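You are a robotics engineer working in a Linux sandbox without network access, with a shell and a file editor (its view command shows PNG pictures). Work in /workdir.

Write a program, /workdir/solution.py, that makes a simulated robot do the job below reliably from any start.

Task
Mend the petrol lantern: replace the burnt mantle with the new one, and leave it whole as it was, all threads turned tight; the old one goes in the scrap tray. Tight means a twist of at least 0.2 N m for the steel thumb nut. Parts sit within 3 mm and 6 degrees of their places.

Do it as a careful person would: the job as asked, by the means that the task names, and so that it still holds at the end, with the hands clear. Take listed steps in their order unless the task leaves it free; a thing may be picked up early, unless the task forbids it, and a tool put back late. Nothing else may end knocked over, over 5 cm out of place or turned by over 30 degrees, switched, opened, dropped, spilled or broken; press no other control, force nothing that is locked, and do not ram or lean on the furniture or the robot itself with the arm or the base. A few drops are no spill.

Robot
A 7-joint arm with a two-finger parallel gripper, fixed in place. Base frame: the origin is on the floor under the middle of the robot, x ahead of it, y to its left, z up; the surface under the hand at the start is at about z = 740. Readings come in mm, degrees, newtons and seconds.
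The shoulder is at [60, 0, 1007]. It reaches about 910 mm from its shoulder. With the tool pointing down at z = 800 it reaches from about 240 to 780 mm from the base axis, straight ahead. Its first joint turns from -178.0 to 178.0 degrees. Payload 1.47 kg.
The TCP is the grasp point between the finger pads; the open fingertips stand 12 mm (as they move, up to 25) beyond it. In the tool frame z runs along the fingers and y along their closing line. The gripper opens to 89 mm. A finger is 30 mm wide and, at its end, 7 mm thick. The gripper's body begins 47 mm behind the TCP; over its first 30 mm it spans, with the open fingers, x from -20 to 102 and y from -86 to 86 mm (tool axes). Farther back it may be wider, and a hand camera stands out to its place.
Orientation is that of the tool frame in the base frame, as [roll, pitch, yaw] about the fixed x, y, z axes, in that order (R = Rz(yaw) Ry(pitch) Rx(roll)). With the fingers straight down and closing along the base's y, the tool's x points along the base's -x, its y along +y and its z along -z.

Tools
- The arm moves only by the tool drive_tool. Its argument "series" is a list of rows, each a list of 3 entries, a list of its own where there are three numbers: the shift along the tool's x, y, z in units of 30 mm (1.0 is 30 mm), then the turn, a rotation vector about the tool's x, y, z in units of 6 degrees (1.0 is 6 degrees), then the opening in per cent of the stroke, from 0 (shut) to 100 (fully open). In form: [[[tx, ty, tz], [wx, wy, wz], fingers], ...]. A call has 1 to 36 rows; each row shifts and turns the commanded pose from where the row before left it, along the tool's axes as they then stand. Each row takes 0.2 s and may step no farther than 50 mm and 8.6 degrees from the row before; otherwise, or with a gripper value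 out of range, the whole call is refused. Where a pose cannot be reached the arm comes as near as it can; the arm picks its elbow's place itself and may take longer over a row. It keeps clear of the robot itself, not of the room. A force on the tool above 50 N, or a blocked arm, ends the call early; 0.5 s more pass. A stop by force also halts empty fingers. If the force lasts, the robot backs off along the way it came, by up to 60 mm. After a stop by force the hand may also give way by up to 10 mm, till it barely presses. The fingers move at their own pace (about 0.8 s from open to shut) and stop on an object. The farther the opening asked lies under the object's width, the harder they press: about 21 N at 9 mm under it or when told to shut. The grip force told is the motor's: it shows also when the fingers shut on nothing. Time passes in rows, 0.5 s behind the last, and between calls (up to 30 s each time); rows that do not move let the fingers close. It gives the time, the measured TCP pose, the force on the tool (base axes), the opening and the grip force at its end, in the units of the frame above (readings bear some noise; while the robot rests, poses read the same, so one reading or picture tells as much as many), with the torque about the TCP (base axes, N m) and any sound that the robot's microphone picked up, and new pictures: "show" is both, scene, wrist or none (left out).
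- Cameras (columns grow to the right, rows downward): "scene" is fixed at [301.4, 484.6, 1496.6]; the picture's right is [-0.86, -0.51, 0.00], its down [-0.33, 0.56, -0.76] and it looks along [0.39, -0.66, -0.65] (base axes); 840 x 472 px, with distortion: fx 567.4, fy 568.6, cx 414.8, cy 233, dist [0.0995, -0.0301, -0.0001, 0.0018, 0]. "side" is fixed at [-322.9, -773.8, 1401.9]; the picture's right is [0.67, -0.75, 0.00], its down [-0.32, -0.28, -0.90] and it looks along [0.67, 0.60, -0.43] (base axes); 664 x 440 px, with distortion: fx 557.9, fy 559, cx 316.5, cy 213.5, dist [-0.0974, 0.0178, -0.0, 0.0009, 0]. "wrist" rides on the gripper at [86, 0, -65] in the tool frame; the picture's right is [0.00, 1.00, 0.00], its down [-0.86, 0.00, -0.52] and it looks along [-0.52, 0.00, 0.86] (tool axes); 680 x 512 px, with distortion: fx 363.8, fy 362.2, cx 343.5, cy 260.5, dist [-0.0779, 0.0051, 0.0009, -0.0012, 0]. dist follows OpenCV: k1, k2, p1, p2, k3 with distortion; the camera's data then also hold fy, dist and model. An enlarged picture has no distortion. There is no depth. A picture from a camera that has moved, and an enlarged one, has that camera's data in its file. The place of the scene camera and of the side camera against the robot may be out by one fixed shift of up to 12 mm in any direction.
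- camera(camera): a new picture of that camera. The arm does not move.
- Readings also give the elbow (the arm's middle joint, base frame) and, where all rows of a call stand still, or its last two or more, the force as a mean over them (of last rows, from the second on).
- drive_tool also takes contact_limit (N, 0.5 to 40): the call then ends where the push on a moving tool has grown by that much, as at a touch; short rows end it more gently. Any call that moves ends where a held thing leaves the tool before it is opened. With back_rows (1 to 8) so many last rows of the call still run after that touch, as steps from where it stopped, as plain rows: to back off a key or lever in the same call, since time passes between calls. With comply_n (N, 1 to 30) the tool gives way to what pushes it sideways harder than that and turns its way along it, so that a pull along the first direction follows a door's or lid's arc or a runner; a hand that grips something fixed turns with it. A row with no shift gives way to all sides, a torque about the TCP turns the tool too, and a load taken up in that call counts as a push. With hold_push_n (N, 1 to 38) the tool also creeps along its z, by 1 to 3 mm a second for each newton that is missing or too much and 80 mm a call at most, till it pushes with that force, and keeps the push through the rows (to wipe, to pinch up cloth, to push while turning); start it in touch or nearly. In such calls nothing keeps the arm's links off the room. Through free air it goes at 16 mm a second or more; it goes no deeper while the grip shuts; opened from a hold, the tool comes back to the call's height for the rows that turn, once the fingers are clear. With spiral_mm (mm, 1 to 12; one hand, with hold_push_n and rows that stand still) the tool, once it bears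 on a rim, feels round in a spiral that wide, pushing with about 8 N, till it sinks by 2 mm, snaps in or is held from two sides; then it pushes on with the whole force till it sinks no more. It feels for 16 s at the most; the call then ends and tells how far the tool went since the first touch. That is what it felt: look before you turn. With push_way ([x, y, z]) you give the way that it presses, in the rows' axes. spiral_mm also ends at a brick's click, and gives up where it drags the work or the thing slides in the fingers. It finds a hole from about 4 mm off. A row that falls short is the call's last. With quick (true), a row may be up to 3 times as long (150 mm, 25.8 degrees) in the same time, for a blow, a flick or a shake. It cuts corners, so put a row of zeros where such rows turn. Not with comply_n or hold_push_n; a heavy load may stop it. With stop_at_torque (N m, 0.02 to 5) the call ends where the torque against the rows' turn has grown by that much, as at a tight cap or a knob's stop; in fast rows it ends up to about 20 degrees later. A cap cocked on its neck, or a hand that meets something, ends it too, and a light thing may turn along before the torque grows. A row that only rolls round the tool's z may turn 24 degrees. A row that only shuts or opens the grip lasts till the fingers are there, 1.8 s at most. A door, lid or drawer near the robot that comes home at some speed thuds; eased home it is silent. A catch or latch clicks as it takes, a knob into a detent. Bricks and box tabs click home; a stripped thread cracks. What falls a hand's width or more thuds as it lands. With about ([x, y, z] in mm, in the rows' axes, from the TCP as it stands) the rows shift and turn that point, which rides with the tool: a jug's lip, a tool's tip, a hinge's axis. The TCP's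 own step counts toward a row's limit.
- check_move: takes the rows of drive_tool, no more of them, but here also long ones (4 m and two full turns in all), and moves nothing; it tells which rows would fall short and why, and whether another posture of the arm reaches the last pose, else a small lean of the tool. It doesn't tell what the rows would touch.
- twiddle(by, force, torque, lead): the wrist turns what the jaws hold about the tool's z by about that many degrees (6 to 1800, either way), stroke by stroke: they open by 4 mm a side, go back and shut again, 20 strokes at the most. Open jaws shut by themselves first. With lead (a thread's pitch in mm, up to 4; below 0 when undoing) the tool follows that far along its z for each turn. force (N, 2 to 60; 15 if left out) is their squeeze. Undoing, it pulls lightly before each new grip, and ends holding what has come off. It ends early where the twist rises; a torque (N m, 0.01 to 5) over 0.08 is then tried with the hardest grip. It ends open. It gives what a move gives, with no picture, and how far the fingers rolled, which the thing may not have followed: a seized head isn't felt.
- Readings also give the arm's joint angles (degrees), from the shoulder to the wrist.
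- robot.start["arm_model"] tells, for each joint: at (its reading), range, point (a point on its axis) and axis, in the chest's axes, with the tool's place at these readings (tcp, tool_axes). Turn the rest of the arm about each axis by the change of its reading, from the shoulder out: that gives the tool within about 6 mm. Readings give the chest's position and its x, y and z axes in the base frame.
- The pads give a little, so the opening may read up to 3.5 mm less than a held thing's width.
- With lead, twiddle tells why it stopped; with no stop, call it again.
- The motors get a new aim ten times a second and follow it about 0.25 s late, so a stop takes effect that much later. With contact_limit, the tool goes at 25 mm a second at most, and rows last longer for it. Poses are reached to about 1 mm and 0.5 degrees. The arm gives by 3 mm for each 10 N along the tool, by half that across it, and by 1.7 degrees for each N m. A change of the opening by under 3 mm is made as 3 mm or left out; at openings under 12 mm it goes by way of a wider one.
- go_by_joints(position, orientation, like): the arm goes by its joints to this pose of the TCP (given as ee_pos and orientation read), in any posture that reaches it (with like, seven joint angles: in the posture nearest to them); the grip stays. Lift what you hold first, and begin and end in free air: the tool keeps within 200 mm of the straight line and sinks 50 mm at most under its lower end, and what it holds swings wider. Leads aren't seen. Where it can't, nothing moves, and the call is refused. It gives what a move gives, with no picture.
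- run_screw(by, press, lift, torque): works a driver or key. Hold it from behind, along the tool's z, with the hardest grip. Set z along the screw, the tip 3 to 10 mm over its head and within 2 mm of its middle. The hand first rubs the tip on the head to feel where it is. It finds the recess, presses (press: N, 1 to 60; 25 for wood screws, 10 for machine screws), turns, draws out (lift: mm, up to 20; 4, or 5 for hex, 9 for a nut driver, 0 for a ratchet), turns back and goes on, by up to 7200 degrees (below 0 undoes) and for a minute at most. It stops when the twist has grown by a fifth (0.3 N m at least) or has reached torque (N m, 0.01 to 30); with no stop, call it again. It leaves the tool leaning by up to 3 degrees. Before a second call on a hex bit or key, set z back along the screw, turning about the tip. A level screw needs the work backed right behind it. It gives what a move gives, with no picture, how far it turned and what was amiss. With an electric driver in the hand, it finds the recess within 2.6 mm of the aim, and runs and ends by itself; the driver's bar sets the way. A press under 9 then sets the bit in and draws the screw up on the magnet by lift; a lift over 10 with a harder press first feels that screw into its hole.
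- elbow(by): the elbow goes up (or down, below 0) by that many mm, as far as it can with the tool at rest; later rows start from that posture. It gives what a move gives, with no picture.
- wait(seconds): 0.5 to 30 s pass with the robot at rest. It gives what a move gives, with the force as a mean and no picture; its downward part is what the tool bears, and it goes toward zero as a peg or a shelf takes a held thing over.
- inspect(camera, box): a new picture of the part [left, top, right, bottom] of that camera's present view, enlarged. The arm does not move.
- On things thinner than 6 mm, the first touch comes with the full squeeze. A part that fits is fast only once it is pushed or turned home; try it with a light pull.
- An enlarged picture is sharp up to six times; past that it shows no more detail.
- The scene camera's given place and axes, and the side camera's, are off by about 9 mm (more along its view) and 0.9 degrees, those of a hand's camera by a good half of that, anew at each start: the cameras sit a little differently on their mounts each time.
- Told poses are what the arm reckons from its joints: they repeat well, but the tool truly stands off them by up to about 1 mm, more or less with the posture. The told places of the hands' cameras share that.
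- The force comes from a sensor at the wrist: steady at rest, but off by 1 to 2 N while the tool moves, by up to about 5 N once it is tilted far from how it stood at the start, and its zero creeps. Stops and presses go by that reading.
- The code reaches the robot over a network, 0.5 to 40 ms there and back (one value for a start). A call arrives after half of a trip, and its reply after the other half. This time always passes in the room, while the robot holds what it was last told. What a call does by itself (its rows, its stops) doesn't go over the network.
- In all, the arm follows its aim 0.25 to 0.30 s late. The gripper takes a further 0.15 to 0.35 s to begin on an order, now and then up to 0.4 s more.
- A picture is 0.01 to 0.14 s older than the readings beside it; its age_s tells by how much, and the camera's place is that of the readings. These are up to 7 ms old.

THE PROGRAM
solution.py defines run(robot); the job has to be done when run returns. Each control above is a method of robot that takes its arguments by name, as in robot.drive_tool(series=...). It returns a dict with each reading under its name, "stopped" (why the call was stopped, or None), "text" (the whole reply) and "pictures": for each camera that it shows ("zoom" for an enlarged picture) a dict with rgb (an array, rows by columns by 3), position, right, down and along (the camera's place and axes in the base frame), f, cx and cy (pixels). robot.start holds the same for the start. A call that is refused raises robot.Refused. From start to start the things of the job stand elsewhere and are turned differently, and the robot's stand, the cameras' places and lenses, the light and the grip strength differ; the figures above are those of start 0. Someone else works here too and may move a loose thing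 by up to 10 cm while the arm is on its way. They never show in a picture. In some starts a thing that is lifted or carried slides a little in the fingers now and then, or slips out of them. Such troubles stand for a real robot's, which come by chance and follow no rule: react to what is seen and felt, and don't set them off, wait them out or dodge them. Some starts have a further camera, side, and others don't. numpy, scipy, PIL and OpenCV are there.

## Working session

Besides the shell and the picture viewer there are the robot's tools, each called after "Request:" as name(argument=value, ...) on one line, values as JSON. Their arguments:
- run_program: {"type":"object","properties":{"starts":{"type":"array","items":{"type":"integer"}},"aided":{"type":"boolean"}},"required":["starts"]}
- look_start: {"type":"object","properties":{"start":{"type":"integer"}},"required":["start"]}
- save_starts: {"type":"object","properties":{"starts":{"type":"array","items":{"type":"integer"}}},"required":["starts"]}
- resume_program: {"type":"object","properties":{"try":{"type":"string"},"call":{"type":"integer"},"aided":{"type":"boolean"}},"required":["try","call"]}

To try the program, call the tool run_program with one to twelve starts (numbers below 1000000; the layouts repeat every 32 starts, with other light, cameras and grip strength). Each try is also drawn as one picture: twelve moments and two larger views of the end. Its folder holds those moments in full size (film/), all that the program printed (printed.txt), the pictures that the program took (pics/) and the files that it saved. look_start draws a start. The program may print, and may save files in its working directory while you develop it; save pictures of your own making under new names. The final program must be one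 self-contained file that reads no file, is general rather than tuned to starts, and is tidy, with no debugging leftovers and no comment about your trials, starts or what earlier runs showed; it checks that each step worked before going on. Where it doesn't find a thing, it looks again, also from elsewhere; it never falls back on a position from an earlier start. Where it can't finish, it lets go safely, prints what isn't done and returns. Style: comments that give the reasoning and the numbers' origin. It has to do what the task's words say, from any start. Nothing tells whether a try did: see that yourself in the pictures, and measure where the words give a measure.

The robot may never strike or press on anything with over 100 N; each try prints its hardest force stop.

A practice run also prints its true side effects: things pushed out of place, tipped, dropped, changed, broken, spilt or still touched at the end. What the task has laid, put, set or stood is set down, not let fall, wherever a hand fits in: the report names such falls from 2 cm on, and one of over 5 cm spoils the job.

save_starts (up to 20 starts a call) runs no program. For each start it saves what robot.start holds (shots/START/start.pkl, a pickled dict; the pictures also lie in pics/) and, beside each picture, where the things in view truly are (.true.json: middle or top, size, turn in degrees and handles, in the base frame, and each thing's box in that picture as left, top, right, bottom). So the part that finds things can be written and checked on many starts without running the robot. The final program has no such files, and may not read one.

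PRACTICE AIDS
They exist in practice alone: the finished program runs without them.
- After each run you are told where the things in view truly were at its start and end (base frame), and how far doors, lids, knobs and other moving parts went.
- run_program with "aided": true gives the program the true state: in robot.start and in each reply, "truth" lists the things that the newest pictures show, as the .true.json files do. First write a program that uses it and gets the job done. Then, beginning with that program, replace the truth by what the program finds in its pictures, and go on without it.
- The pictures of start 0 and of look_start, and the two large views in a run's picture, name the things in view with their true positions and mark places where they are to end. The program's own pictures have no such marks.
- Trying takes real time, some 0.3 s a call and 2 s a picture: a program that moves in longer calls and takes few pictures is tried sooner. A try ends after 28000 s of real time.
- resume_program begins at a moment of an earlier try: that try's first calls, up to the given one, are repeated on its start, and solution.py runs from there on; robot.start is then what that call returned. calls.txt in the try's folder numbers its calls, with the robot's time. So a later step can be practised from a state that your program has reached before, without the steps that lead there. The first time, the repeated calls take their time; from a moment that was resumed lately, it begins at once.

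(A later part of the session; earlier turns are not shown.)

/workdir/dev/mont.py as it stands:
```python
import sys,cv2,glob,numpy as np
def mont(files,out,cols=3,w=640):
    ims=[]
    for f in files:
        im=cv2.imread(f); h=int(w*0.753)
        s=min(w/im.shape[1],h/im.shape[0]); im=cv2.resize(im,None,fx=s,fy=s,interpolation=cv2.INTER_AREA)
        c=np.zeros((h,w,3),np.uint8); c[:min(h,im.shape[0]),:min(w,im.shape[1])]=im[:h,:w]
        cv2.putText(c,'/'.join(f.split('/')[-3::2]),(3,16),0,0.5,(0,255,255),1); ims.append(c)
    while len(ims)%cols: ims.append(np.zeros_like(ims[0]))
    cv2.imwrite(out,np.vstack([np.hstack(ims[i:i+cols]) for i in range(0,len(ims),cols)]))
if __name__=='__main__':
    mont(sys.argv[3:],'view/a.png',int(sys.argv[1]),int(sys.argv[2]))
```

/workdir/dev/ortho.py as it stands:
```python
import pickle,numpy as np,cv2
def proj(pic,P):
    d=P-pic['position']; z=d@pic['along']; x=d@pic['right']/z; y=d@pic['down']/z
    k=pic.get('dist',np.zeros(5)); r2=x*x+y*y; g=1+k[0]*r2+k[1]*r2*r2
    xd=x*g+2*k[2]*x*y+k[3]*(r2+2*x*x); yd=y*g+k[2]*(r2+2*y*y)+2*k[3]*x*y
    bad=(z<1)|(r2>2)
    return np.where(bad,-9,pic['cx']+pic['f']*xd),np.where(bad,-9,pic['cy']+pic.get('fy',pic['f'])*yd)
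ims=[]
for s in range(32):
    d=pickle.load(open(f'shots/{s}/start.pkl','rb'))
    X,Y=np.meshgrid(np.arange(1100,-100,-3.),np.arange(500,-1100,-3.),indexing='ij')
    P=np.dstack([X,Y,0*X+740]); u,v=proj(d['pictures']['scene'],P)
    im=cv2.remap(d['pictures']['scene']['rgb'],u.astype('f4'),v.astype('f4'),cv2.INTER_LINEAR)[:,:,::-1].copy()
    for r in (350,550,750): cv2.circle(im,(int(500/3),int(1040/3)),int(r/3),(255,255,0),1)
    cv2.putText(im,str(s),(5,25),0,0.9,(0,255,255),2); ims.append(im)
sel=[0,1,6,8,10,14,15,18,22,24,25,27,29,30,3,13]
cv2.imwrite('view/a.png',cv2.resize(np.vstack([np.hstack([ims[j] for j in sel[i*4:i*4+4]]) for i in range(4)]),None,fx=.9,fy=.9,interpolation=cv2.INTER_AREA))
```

View /workdir/start0/pics/000_scene.png

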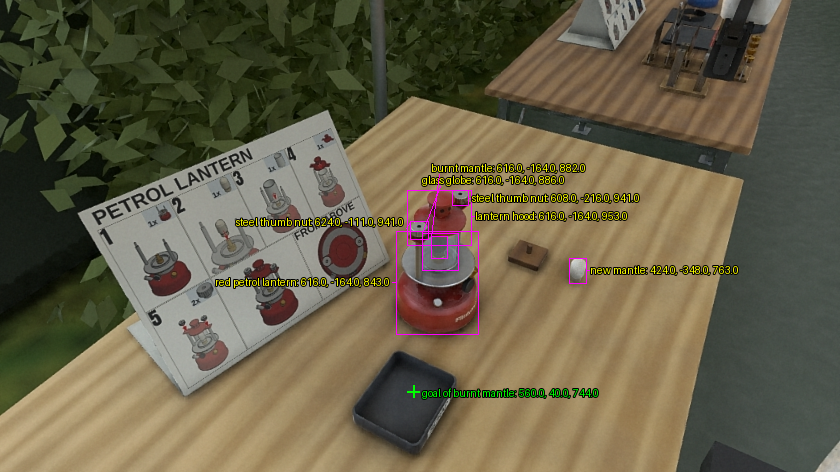

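```bash
cd /workdir && python3 dev/ortho.py && python3 - <<'E'
import pickle,json,numpy as np,glob
for s in range(32):
    T={}
    for f in glob.glob(f'shots/{s}/pics/*.true.json'):
        j=json.load(open(f))
        j=j if isinstance(j,list) else j.get('things',j)
        for t in j:
            k=t['name']
            if k=='steel thumb nut': T.setdefault('nuts',set()).add(tuple(t['centre']))
            else: T[k]=t
    L=T['red petrol lantern']; c=np.array(L['centre'][:2])
    def rel(n):
        if n not in T: return '-'
        p=np.array((T[n].get('centre') or T[n].get('top'))[:2]); return f"({p[0]:.0f},{p[1]:.0f}) r{np.hypot(p[0]-60,p[1]):.0f} d{np.linalg.norm(p-c):.0f}"
    az=np.degrees(np.arctan2(c[1],c[0]-60))
    print(s,c,f"r{np.hypot(c[0]-60,c[1]):.0f} az{az:.0f} rel{(L['yaw']-az)%180-90:.0f}", 'far nut %.0f'%max(np.hypot(n[0]-60,n[1]) for n in T['nuts']),'| M',rel('new mantle'),'| B',rel('mantle block'),'| T',rel('lamp scrap'),'| C',rel('lantern leaflet'))
E
```

```text
0 [ 616. -164.] r580 az-16 rel7 far nut 589 | M (424,-348) r504 d266 | B - | T (560,40) r502 d212 | C -
1 [ 330. -530.] r595 az-63 rel-33 far nut 625 | M (393,-720) r793 d200 | B - | T (566,-438) r669 d253 | C -
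2 [ 430. -493.] r616 az-53 rel48 far nut 657 | M (278,-705) r738 d261 | B - | T (636,-368) r684 d241 | C -
3 [505.  -3.] r445 az-0 rel35 far nut 478 | M (425,-176) r405 d191 | B - | T (560,240) r555 d249 | C -
4 [ 384. -525.] r617 az-58 rel20 far nut 637 | M (274,-578) r616 d122 | B - | T (530,-403) r619 d190 | C -
5 [ 666. -173.] r630 az-16 rel13 far nut 644 | M (510,-287) r534 d193 | B (520,-210) r506 d151 | T (572,53) r515 d245 | C -
6 [ 262. -472.] r513 az-67 rel-26 far nut 539 | M (335,-625) r683 d170 | B - | T (460,-403) r568 d210 | C -
7 [ 406. -475.] r588 az-54 rel58 far nut 633 | M (216,-543) r565 d202 | B - | T (601,-332) r635 d242 | C -
8 [ 366. -593.] r667 az-63 rel-43 far nut 704 | M (153,-705) r711 d241 | B - | T (530,-403) r619 d251 | C -
9 [ 523. -454.] r648 az-44 rel-22 far nut 670 | M (364,-479) r567 d161 | B - | T (636,-297) r648 d193 | C -
10 [ 389. -507.] r604 az-57 rel-43 far nut 642 | M (180,-546) r559 d213 | B (219,-587) r608 d188 | T (530,-332) r575 d225 | C -
11 [596. -92.] r544 az-10 rel45 far nut 583 | M (458,-230) r460 d195 | B - | T (560,140) r519 d235 | C -
12 [ 369. -518.] r603 az-59 rel-33 far nut 634 | M (142,-695) r700 d288 | B - | T (530,-403) r619 d198 | C -
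13 [ 371. -594.] r670 az-62 rel60 far nut 717 | M (238,-736) r757 d195 | B - | T (530,-403) r619 d249 | C -
14 [ 401. -533.] r633 az-57 rel17 far nut 651 | M (437,-768) r856 d238 | B - | T (601,-403) r675 d239 | C -
15 [ 388. -463.] r567 az-55 rel-2 far nut 572 | M (284,-780) r812 d334 | B - | T (636,-438) r724 d249 | C -
16 [ 403. -466.] r579 az-54 rel-2 far nut 583 | M (400,-627) r713 d161 | B - | T (601,-332) r635 d239 | C -
17 [ 417. -488.] r605 az-54 rel4 far nut 610 | M (193,-684) r697 d298 | B - | T (566,-368) r626 d191 | C -
18 [502. -12.] r442 az-2 rel-40 far nut 478 | M (556,-218) r542 d213 | B - | T (560,190) r535 d210 | C -
19 [ 482. -463.] r626 az-48 rel16 far nut 643 | M (269,-515) r556 d219 | B (290,-587) r630 d229 | T (601,-332) r635 d177 | C -
20 [ 357. -468.] r554 az-58 rel5 far nut 561 | M (288,-657) r695 d201 | B - | T (530,-332) r575 d220 | C -
21 [ 337. -545.] r611 az-63 rel-1 far nut 615 | M (215,-666) r684 d172 | B - | T (495,-368) r570 d237 | C -
22 [ 239. -463.] r496 az-69 rel-3 far nut 502 | M (17,-546) r548 d237 | B - | T (460,-403) r568 d229 | C -
23 [ 274. -481.] r526 az-66 rel-2 far nut 531 | M (346,-694) r751 d225 | B - | T (495,-438) r617 d225 | C -
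24 [ 393. -581.] r670 az-60 rel30 far nut 698 | M (77,-587) r587 d316 | B - | T (495,-368) r570 d236 | C -
25 [404. -73.] r352 az-12 rel29 far nut 380 | M (653,-70) r597 d249 | B - | T (560,140) r519 d264 | C -
26 [ 379. -586.] r667 az-61 rel55 far nut 712 | M (182,-574) r587 d197 | B - | T (530,-403) r619 d237 | C -
27 [ 655. -102.] r604 az-10 rel24 far nut 627 | M (659,-237) r644 d135 | B - | T (560,90) r508 d214 | C -
28 [510.  15.] r450 az2 rel-16 far nut 467 | M (452,-270) r476 d291 | B - | T (560,190) r535 d182 | C -
29 [ 334. -505.] r575 az-62 rel44 far nut 613 | M (528,-606) r766 d219 | B - | T (566,-438) r669 d241 | C -
30 [421. -78.] r369 az-12 rel2 far nut 375 | M (602,-89) r549 d181 | B - | T (560,90) r508 d218 | C -
31 [ 440. -433.] r576 az-49 rel-36 far nut 609 | M (157,-569) r577 d314 | B (255,-552) r585 d220 | T (566,-297) r587 d185 | C -
```

```bash
cd /workdir && python3 - <<'E'
import pickle
d=pickle.load(open('shots/0/start.pkl','rb'))
print(d.keys()); print(d['arm_model'])
print({k:(v if k!='rgb' else v.shape) for k,v in d['pictures']['wrist'].items()})
E
ls runs/008_start0/pics/*.png runs/009_start0/pics/*.png runs/010_start0/pics/*.png | tr '\n' ' '; python3 dev/mont.py 3 640 shots/0/pics/000_wrist.png shots/13/pics/000_wrist.png shots/14/pics/000_wrist.png shots/25/pics/000_wrist.png shots/3/pics/000_wrist.png shots/24/pics/000_wrist.png
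```

```text
dict_keys(['stopped', 'text', 't', 'ee_pos', 'orientation', 'force', 'moment', 'gripper_width', 'gripper_force', 'joint angles', 'elbow', 'chest position', 'chest axes', 'pictures', 'arm_model'])
{'at': [-23.36, -10.68, -22.24, 88.18, -4.11, 101.72, 133.91], 'range': [[-175.0, 175.0], [-116.0, 118.0], [-175.0, 175.0], [-3.0, 181.0], [-175.0, 175.0], [-95.0, 178.0], [-175.0, 175.0]], 'point': [[60.0, 0.0, 0.0], [60.0, 0.0, 0.0], [10.1, 21.5, 287.9], [46.1, -15.6, 296.9], [263.9, -249.8, 442.0], [263.9, -249.8, 442.0], [316.5, -304.5, 345.0]], 'axis': [[0.0, 0.0, 1.0], [0.3965, 0.918, 0.0], [-0.1701, 0.0735, 0.9827], [0.7085, 0.7023, 0.0701], [0.6792, -0.7054, 0.2026], [0.7204, 0.6936, 0.0], [-0.0004, 0.0004, -1.0]], 'slides': [False, False, False, False, False, False, False], 'tcp': [316.5, -304.5, 195.2], 'tool_axes': [[-1.0, -0.0001, 0.0004], [-0.0001, 1.0, 0.0004], [-0.0004, 0.0004, -1.0]]}
{'position': array([ 229.4, -304.7, 1268.1]), 'right': array([-1.e-04,  1.e+00,  5.e-04]), 'down': array([ 8.554e-01, -2.000e-04,  5.180e-01]), 'along': array([ 5.180e-01,  5.000e-04, -8.554e-01]), 'f': 363.8, 'cx': 343.5, 'cy': 260.5, 'fy': 362.2, 'dist': array([-0.0779,  0.0051,  0.0009, -0.0012,  0.    ]), 'model': 'radial', 'age_s': 0.029, 'rgb': (512, 680, 3)}
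runs/008_start0/pics/074_zoom.png runs/008_start0/pics/075_zoom.png runs/008_start0/pics/082_zoom.png runs/008_start0/pics/083_scene.png runs/008_start0/pics/151_scene.png runs/008_start0/pics/154_zoom.png runs/008_start0/pics/155_zoom.png runs/008_start0/pics/160_zoom.png runs/008_start0/pics/161_scene.png runs/008_start0/pics/167_zoom.png runs/008_start0/pics/170_zoom.png runs/008_start0/pics/176_zoom.png runs/008_start0/pics/177_scene.png runs/008_start0/pics/184_zoom.png runs/008_start0/pics/187_zoom.png runs/008_start0/pics/188_scene.png runs/009_start0/pics/195_zoom.png runs/009_start0/pics/202_scene.png runs/009_start0/pics/209_zoom.png runs/009_start0/pics/212_zoom.png runs/009_start0/pics/214_zoom.png runs/009_start0/pics/219_zoom.png runs/009_start0/pics/223_zoom.png runs/009_start0/pics/226_zoom.png runs/009_start0/pics/228_zoom.png runs/009_start0/pics/229_scene.png runs/009_start0/pics/233_zoom.png runs/009_start0/pics/235_scene.png runs/010_start0/pics/239_scene.png runs/010_start0/pics/250_zoom.png runs/010_start0/pics/254_scene.png runs/010_start0/pics/264_zoom.png runs/010_start0/pics/265_scene.png runs/010_start0/pics/268_scene.png runs/010_start0/pics/279_scene.png runs/010_start0/pics/281_scene.png runs/010_start0/pics/284_scene.png runs/010_start0/pics/290_scene.png runs/010_start0/pics/296_scene.png runs/010_start0/pics/302_scene.png runs/010_start0/pics/308_scene.png runs/010_start0/pics/314_scene.png runs/010_start0/pics/320_scene.png runs/010_start0/pics/326_scene.png runs/010_start0/pics/341_scene.png 
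```

View /workdir/view/a.png

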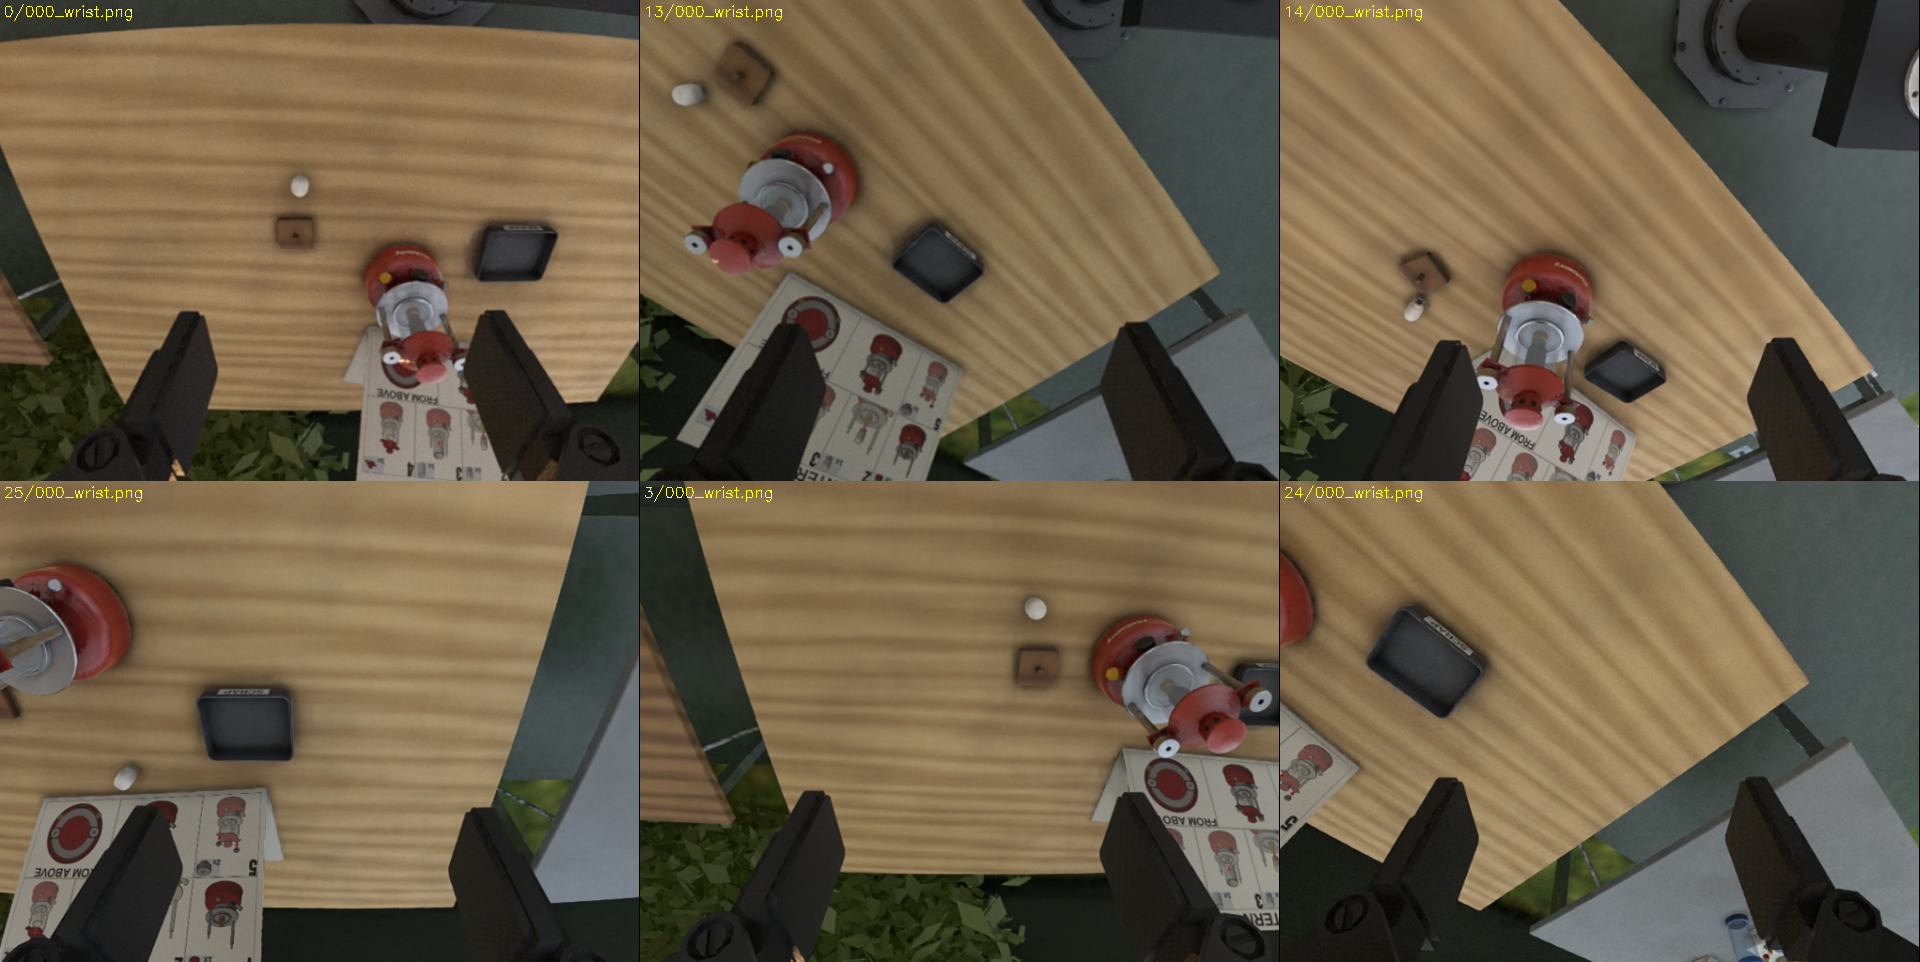

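```bash
cd /workdir && python3 dev/mont.py 4 480 runs/008_start0/pics/*zoom.png runs/009_start0/pics/*zoom.png runs/010_start0/pics/*zoom.png
```

```text
(no output)
```

View /workdir/view/a.png

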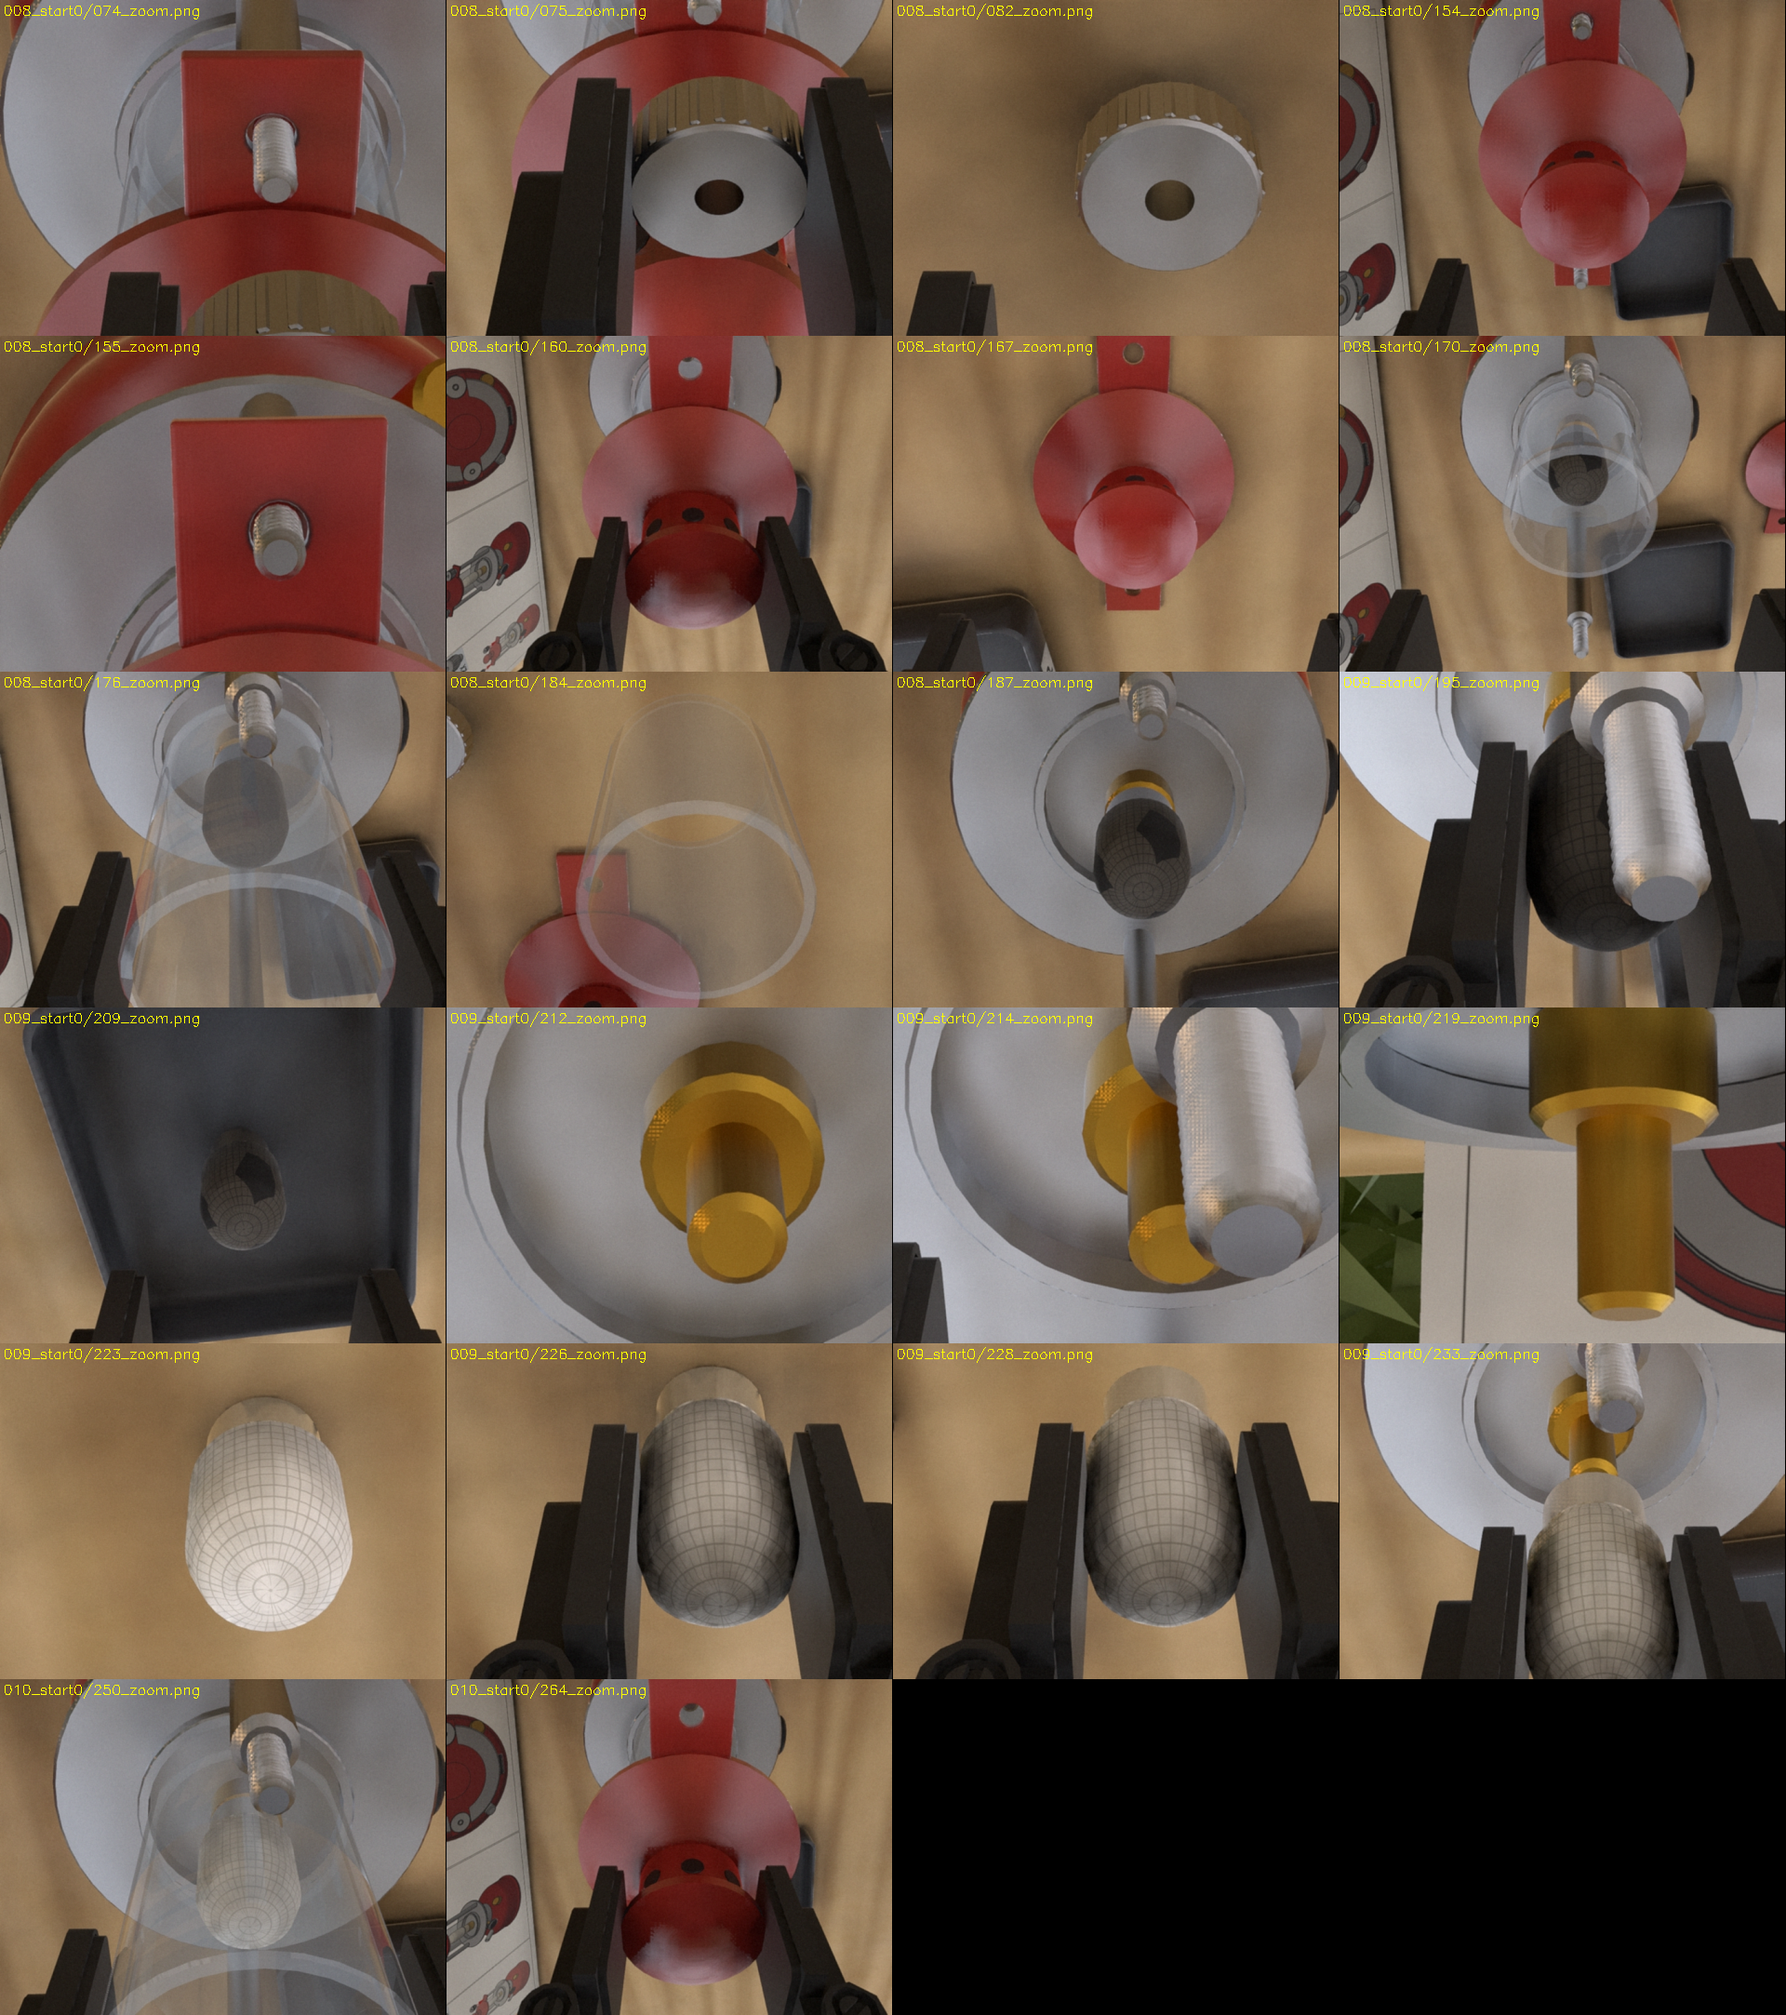

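```bash
mkdir -p /workdir/src && cd /workdir && cat > dev/arm2.py <<'E'
import numpy as np, cv2
from scipy.spatial.transform import Rotation
np.set_printoptions(suppress=True,precision=2,linewidth=200)
UP=np.array([0,0,1.]); AXIS=np.array([60.,0.])
def turn(v): return Rotation.from_rotvec(v,degrees=True).as_matrix()
def wrap(a,span=360): return (a+span/2)%span-span/2
def heading(v): return np.degrees(np.arctan2(v[1],v[0]))
def azimuth(p): return heading(np.asarray(p)[:2]-AXIS)
def radius(p): return np.linalg.norm(np.asarray(p)[:2]-AXIS)
def way(a): return np.array([np.cos(np.radians(a)),np.sin(np.radians(a)),0])
def polar(r,a,z): return np.r_[AXIS,z]+r*way(a)
def tool(yaw,tilt=0): return turn(yaw*UP)@np.diag([1.,-1,-1])@turn([0,tilt,0])
def yaw_of(rot): return heading(rot[:,1])+90
class Hand:
    def __init__(s,robot):
        s.robot=robot; s.jaws=100.; s.read(robot.start)
    def read(s,r):
        s.reply=r
        s.pos=np.array(r['ee_pos'],float); s.rot=Rotation.from_euler('xyz',r['orientation'],degrees=True).as_matrix()
        s.joints=np.array(r['joint angles']); s.width=r['gripper_width']; s.force=np.array(r.get('mean force',r['force'])); s.moment=np.array(r['moment'])
        s.short=any(k.startswith('out of reach') for k in r)
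        return r['stopped']
    def row(s,shift=(0,0,0),spin=(0,0,0)):
        return [[float(x)/30 for x in shift],[float(x)/6 for x in spin],s.jaws]
    def drive(s,rows,**k):
        for i in range(0,len(rows),36):
            if s.read(s.robot.drive_tool(series=rows[i:i+36],**k)): return True
        return False
    def path(s,pos,rot,step):
        swing=wrap(yaw_of(rot)-yaw_of(s.rot))
        j7=s.joints[6]+wrap(azimuth(pos)-azimuth(s.pos))-swing
        if abs(j7)>168 and abs(swing)>5: swing+=360*np.sign(j7)
        lean=Rotation.from_matrix(s.rot.T@turn(-swing*UP)@rot).as_rotvec(degrees=True)
        shift=pos-s.pos
        n=int(max(np.ceil(np.linalg.norm(shift)/step),np.ceil((abs(swing)+np.linalg.norm(lean))/8),1))
        rows=[];now=s.rot
        for i in range(1,n+1):
            nxt=turn(swing*i/n*UP)@s.rot@turn(lean*i/n)
            rows.append(s.row(now.T@shift/n,Rotation.from_matrix(now.T@nxt).as_rotvec(degrees=True))); now=nxt
        return rows
    def move(s,pos,rot=None,step=40,tol=None,**k):
        rot=s.rot if rot is None else rot; pos=np.array(pos,float)
        if s.drive(s.path(pos,rot,step)+[s.row()],**k): return True
        for i in range(3):
            if tol is None or np.linalg.norm(pos-s.pos)<tol: break
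            s.drive(s.path(pos,rot,step)+[s.row()])
    def shift(s,d,step=40,**k):
        n=int(np.ceil(np.linalg.norm(d)/step))
        return s.drive([s.row(s.rot.T@np.array(d)/n)]*n+[s.row()],**k)
    def grip(s,mm):
        s.jaws=float(np.clip(mm/.888,0,100)); s.drive([s.row()])
    def zoom(s,pt,half):
        Ct=np.c_[[0,1,0],[-.855,0,-.518],[-.518,0,.855]]
        d=(s.rot@Ct).T@(np.array(pt)-s.pos-s.rot@[86,0,-65]); z=d[2]
        u=343+363*d[0]/z; v=260+363*d[1]/z; h=half*363/z
        return s.robot.inspect(camera='wrist',box=[int(max(0,u-h)),int(max(0,v-h*.75)),int(min(680,u+h)),int(min(512,v+h*.75))])
E
cat > dev/e10.py <<'E'
import pickle
def run(robot):
    h=Hand(robot); T={}; log=[]
    def note(r,tag):
        log.append((tag,h.reply['t'],h.pos,h.rot,h.joints,{k:v for k,v in r.get('pictures',{}).items()},r.get('truth')))
        nuts=[]
        for t in r.get('truth',[]):
            k=t['name']
            if k=='steel thumb nut': nuts.append(np.array(t['centre'],float)); continue
            if 'centre' not in t: continue
            if k in T and k not in('glass globe','lantern hood','burnt mantle') and np.abs(np.array(T[k]['centre'])-t['centre']).max()>3 and not (k=='new mantle' and tag.startswith('c')): print('MOVED',tag,h.reply['t'],k,T[k]['centre'],T[k]['yaw'],t['centre'],t['yaw'],t['tilt'])
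            T[k]=t
        if len(nuts)==2: T['nuts']=nuts
    note(robot.start,'start')
    L=np.array(T['red petrol lantern']['centre'],float); az=azimuth(L)
    for i,da in enumerate((-25,20)):
        p=polar(560,az+da,1150); R=tool(az+da,31)
        if i==0: h.read(robot.go_by_joints(position=p.tolist(),orientation=Rotation.from_matrix(R).as_euler('xyz',degrees=True).tolist(),like=[az+da,0,0,90,0,60,0]))
        else: h.move(p,R)
        note(robot.camera(camera='wrist'),'survey')
    print('joints',h.joints,h.reply['t'])
    L=np.array(T['red petrol lantern']['centre'],float); c=np.r_[L[:2],950]
    for dy,z in ((-130,1040),(-40,1080),(40,1040),(130,1080)):
        h.move(polar(min(radius(L),600),az,z),tool(az+dy))
        note(h.zoom(c,95),'cal')
    L=np.array(T['red petrol lantern']['centre'],float)
    if radius(L)>640:
        R=tool(az,10); h.grip(60); h.move(np.r_[L[:2],1020],R); h.move(np.r_[L[:2],979],R,tol=.5); f0=h.force; h.grip(0); F=[]
        for j in range(8):
            h.shift(2*UP); F.append((round(h.pos[2],1),round(h.force[2]-f0[2],1)))
        note(robot.camera(camera='scene'),'lift'); print(F,h.width,T['red petrol lantern'])
        h.shift(-40*way(az),step=8); note(robot.camera(camera='scene'),'shifted'); print(h.pos,h.force,T['red petrol lantern'])
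        h.shift(-16*UP,step=2); print(h.pos,h.force); h.grip(60); h.shift(60*UP); note(robot.camera(camera='scene'),'let go'); print(T['red petrol lantern'])
    M=T['new mantle']; m=np.array(M['centre'],float); tilt=max(0,np.degrees(np.arcsin(np.clip((radius(m)-690)/230,0,1))))
    h.grip(50); R=tool(azimuth(m)-(0 if tilt else 90),tilt)
    h.move(polar(min(600,radius(m)),azimuth(m),1050),R)
    h.move(m+[0,0,23]-R[:,2]*100,R); note(h.zoom(m,110),'hover')
    m=np.array(T['new mantle']['centre'],float)
    h.move(m+[0,0,23]-R[:,2]*45,R); note(h.zoom(m,50),'hover2')
    print('mantle',T['new mantle'],tilt,h.pos,h.joints)
    if T['new mantle']['tilt']<10 and radius(m)<760:
        m=np.array(T['new mantle']['centre'],float)
        h.move(m+[0,0,23],R,step=15,contact_limit=8); note(h.zoom(m,50),'hover3'); h.grip(0); g=h.reply['gripper_force']; W=[]
        for d in ([0,0,30],[0,0,100],-100*way(azimuth(m)),100*way(azimuth(m)),[0,0,-100]):
            h.shift(d); note(h.zoom(h.pos-[0,0,20],50),'carry'); W.append((h.width,(np.array(T['new mantle']['centre'])-h.pos).round().tolist(),T['new mantle']['tilt']))
        print('grip',g,W)
        h.shift([0,0,-33],step=3,contact_limit=3); h.grip(50); h.shift([0,0,100])
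    pickle.dump(log,open('log.pkl','wb'))
E
cat dev/arm2.py dev/e10.py > solution.py
```

```text
(no output)
```

Request:
run_program(starts=[13,14,2], aided=true)

```text
start 13: the program ran to its end; ended at 71 s after 53 calls; force stops 0; side effects: none; picture: runs/014_start13/film.png
truly, at the start (base frame, mm): red petrol lantern middle [371.0, -594.0, 843.0], turned -92.0 degrees; new mantle middle [238.0, -736.0, 763.0], turned 155.0 degrees; glass globe middle [371.0, -594.0, 886.0], turned -92.0 degrees; lantern hood middle [371.0, -594.0, 953.0], turned -92.0 degrees; steel thumb nut middle [373.0, -541.0, 941.0], turned -92.0 degrees; steel thumb nut middle [369.0, -647.0, 941.0], turned -92.0 degrees; burnt mantle middle [371.0, -594.0, 882.0], turned -92.0 degrees; lamp scrap top [530.0, -403.0, 744.0], turned -135.0 degrees
truly, at the end (base frame, mm): red petrol lantern middle [354.0, -559.0, 843.0], turned -92.0 degrees; new mantle middle [238.0, -738.0, 763.0], turned 155.0 degrees; glass globe middle [354.0, -559.0, 886.0], turned -92.0 degrees; lantern hood middle [354.0, -559.0, 953.0], turned -92.0 degrees; steel thumb nut middle [356.0, -506.0, 941.0], turned -92.0 degrees; steel thumb nut middle [352.0, -612.0, 941.0], turned -92.0 degrees; burnt mantle middle [354.0, -559.0, 882.0], turned -92.0 degrees; lamp scrap top [530.0, -403.0, 744.0], turned -135.0 degrees; mantle block middle [219.0, -658.0, 756.0], turned -135.0 degrees
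joints [-60.   -7.2  16.6 106.5   3.1  49.7  -2.1] 6.1
MOVED lift 37.4 red petrol lantern [371.0, -594.0, 843.0] -92.0 [371.0, -593.0, 851.0] -92.0 0
[(np.float64(979.3), np.float64(-4.0)), (np.float64(979.3), np.float64(-8.9)), (np.float64(979.3), np.float64(-13.7)), (np.float64(979.3), np.float64(-16.0)), (np.float64(980.8), np.float64(-16.2)), (np.float64(983.3), np.float64(-15.9)), (np.float64(984.6), np.float64(-16.1)), (np.float64(987.0), np.float64(-16.2))] 41.2 {'name': 'red petrol lantern', 'centre': [371.0, -593.0, 851.0], 'size': [144.0, 144.0, 206.0], 'yaw': -92.0, 'tilt': 0, 'foot_top_z': [748.0, 954.0]}
MOVED shifted 40.0 red petrol lantern [371.0, -593.0, 851.0] -92.0 [353.0, -558.0, 858.0] -92.0 0
[ 353.1 -557.7  994.5] [ -0.1   0.1 -16.2] {'name': 'red petrol lantern', 'centre': [353.0, -558.0, 858.0], 'size': [144.0, 144.0, 206.0], 'yaw': -92.0, 'tilt': 0, 'foot_top_z': [755.0, 961.0]}
[ 353.3 -558.7  979.6] [  0.4  -0.3 -16. ]
MOVED let go 45.8 red petrol lantern [353.0, -558.0, 858.0] -92.0 [354.0, -559.0, 843.0] -92.0 0
{'name': 'red petrol lantern', 'centre': [354.0, -559.0, 843.0], 'size': [144.0, 144.0, 206.0], 'yaw': -92.0, 'tilt': 0, 'foot_top_z': [740.0, 946.0]}
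mantle {'name': 'new mantle', 'centre': [238.0, -736.0, 763.0], 'size': [26.0, 26.0, 46.0], 'yaw': 155.0, 'tilt': 0, 'foot_top_z': [740.0, 786.0]} 16.992993483604884 [ 235.2 -723.2  828.5] [-86.   53.3  15.3  67.1 -16.7  44.4   8. ]
grip 27.7 [(26.0, [-0.0, -1.0, -24.0], 0), (26.0, [0.0, -1.0, -24.0], 0), (26.0, [0.0, 0.0, -24.0], 0), (26.0, [0.0, -0.0, -24.0], 0), (26.0, [-0.0, -0.0, -24.0], 0)]

start 14: the program ran to its end; ended at 31 s after 18 calls; force stops 1, the hardest at 69 N; side effects: lamp nut1 is still touched; picture: runs/014_start14/film.png
truly, at the start (base frame, mm): red petrol lantern middle [401.0, -533.0, 843.0], turned -130.0 degrees; new mantle middle [437.0, -768.0, 753.0], turned 51.0 degrees; glass globe middle [401.0, -533.0, 886.0], turned -130.0 degrees; lantern hood middle [401.0, -533.0, 953.0], turned -130.0 degrees; steel thumb nut middle [435.0, -493.0, 941.0], turned -130.0 degrees; steel thumb nut middle [367.0, -574.0, 941.0], turned -130.0 degrees; burnt mantle middle [401.0, -533.0, 882.0], turned -130.0 degrees; lamp scrap top [601.0, -403.0, 744.0], turned -135.0 degrees
truly, at the end (base frame, mm): red petrol lantern middle [408.0, -537.0, 843.0], turned -132.0 degrees; new mantle middle [437.0, -768.0, 753.0], turned 51.0 degrees; glass globe middle [408.0, -537.0, 886.0], turned -128.0 degrees; lantern hood middle [408.0, -536.0, 953.0], turned -132.0 degrees; steel thumb nut middle [443.0, -497.0, 941.0], turned -132.0 degrees; steel thumb nut middle [373.0, -576.0, 941.0], turned -146.0 degrees; burnt mantle middle [408.0, -537.0, 882.0], turned -103.0 degrees; lamp scrap top [601.0, -403.0, 744.0], turned -135.0 degrees; mantle block middle [364.0, -733.0, 756.0], turned -159.0 degrees; lantern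 leaflet middle [741.0, -567.0, 873.0], turned -143.0 degrees; scrap tray middle [601.0, -403.0, 754.0], turned -135.0 degrees
joints [-54.7  -7.2  16.3 106.5   2.8  49.3  -1.7] 5.7
MOVED hover 29.0 red petrol lantern [401.0, -533.0, 843.0] -130.0 [400.0, -514.0, 855.0] -131.0 12
MOVED hover2 30.6 red petrol lantern [400.0, -514.0, 855.0] -131.0 [408.0, -537.0, 843.0] -132.0 0
mantle {'name': 'new mantle', 'centre': [437.0, -768.0, 753.0], 'size': [26.0, 26.0, 46.0], 'yaw': 51.0, 'tilt': 90, 'foot_top_z': [737.0, 768.0]} 46.0338502683702 [ 399.3 -755.4  810.9] [-74.5  65.2   9.6  63.9 -41.6   5.   30.9]

start 2: the program ran to its end; ended at 48 s after 34 calls; force stops 0; side effects: none; picture: runs/014_start2/film.png
truly, at the start (base frame, mm): red petrol lantern middle [430.0, -493.0, 843.0], turned -95.0 degrees; new mantle middle [278.0, -705.0, 763.0], turned -78.0 degrees; glass globe middle [430.0, -493.0, 886.0], turned -95.0 degrees; lantern hood middle [430.0, -493.0, 953.0], turned -95.0 degrees; steel thumb nut middle [435.0, -441.0, 941.0], turned -95.0 degrees; steel thumb nut middle [425.0, -546.0, 941.0], turned -95.0 degrees; burnt mantle middle [430.0, -493.0, 882.0], turned -95.0 degrees; lamp scrap top [636.0, -368.0, 744.0], turned -135.0 degrees
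truly, at the end (base frame, mm): red petrol lantern middle [430.0, -493.0, 843.0], turned -95.0 degrees; new mantle middle [278.0, -705.0, 763.0], turned -78.0 degrees; glass globe middle [430.0, -493.0, 886.0], turned -95.0 degrees; lantern hood middle [430.0, -493.0, 953.0], turned -95.0 degrees; steel thumb nut middle [435.0, -441.0, 941.0], turned -95.0 degrees; steel thumb nut middle [425.0, -546.0, 941.0], turned -95.0 degrees; burnt mantle middle [430.0, -493.0, 882.0], turned -95.0 degrees; mantle block middle [325.0, -622.0, 756.0], turned -135.0 degrees
joints [-53.3  -7.1  18.9 106.2   3.3  49.6  -2. ] 6.0
mantle {'name': 'new mantle', 'centre': [278.0, -705.0, 763.0], 'size': [26.0, 26.0, 46.0], 'yaw': -78.0, 'tilt': 0, 'foot_top_z': [740.0, 786.0]} 12.029530230747211 [ 275.6 -696.2  829.9] [-85.   54.1  20.4  64.7 -20.   52.2   9.2]
grip 22.6 [(25.5, [-0.0, -1.0, -23.0], 1), (25.5, [-0.0, -1.0, -23.0], 1), (25.5, [-0.0, -1.0, -23.0], 1), (25.5, [-0.0, -1.0, -24.0], 1), (25.5, [-0.0, -0.0, -23.0], 1)]
```

View /workdir/runs/014_start14/film.png

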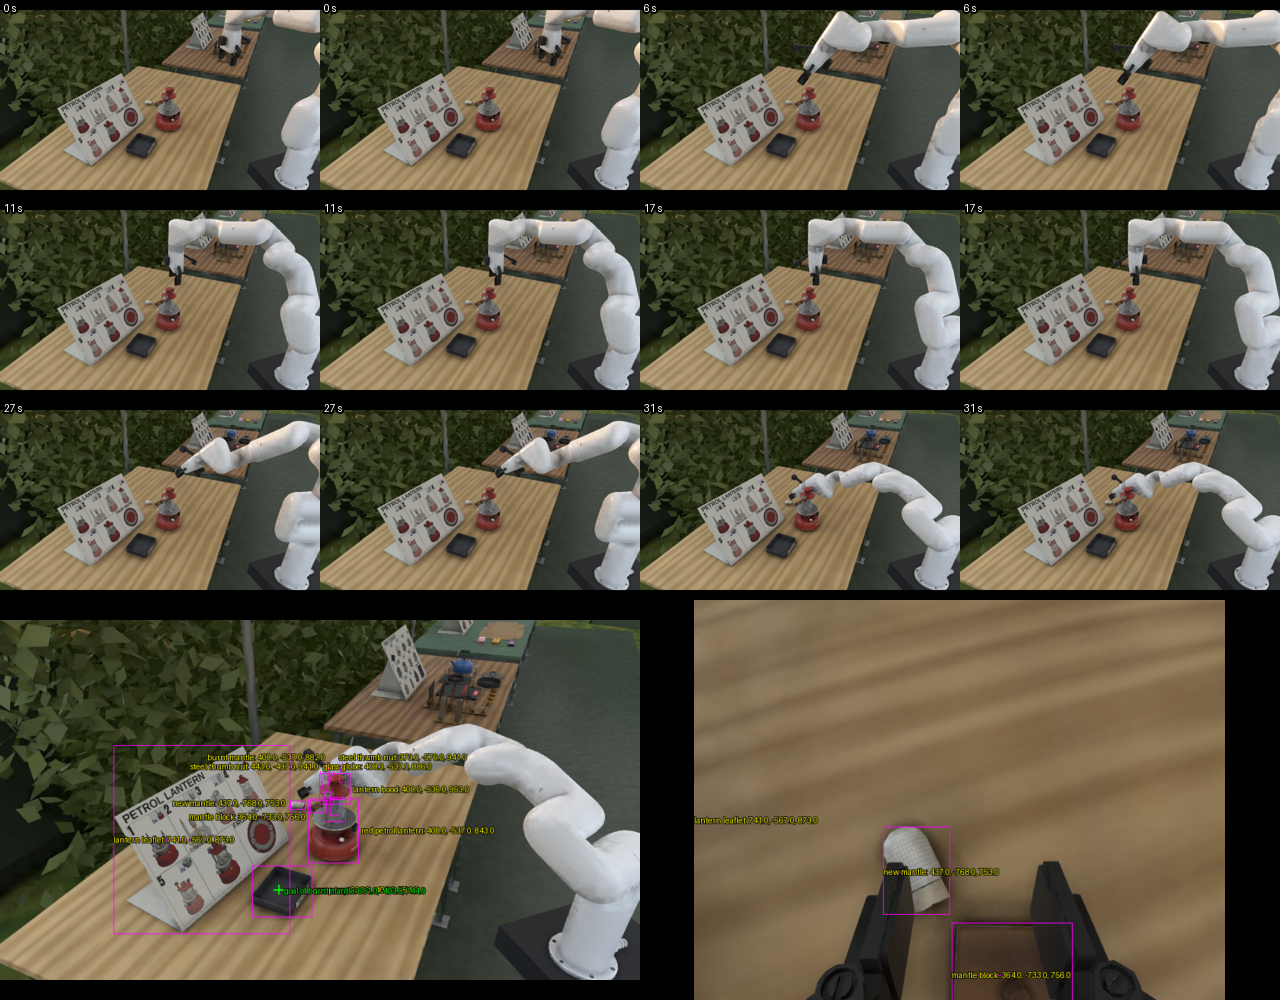

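```bash
cd /workdir; ls runs/014_start14 runs/014_start14/pics; cat runs/014_start14/calls.txt | cut -c1-200
```

```text
runs/014_start14:
calls.txt
film
film.png
log.pkl
pics
printed.txt
solution.py

runs/014_start14/pics:
000_scene.json
000_scene.png
000_side.json
000_side.png
000_wrist.json
000_wrist.png
002_wrist.json
002_wrist.png
005_wrist.json
005_wrist.png
008_zoom.json
008_zoom.png
010_zoom.json
010_zoom.png
013_zoom.json
013_zoom.png
015_zoom.json
015_zoom.png
020_zoom.json
020_zoom.png
022_zoom.json
022_zoom.png
1 2.7 s go_by_joints
2 2.7 s camera
3 5.7 s drive_tool
4 5.7 s camera
5 11.0 s drive_tool
6 11.0 s inspect
7 14.2 s drive_tool
8 14.2 s inspect
9 17.1 s drive_tool
10 17.1 s inspect
11 20.3 s drive_tool
12 20.3 s inspect
13 21.6 s drive_tool
14 27.0 s drive_tool
15 29.0 s drive_tool
16 29.0 s inspect
17 30.6 s drive_tool
18 30.6 s inspect
```

```bash
cd /workdir && python3 dev/mont.py 4 480 runs/014_start13/pics/00[2-9]_wrist.png $(ls runs/014_start13/pics/*zoom.png | head -8) runs/014_start14/pics/00[2-9]_wrist.png runs/014_start14/pics/*zoom.png runs/014_start2/pics/00[2-9]_wrist.png
```

```text
(no output)
```

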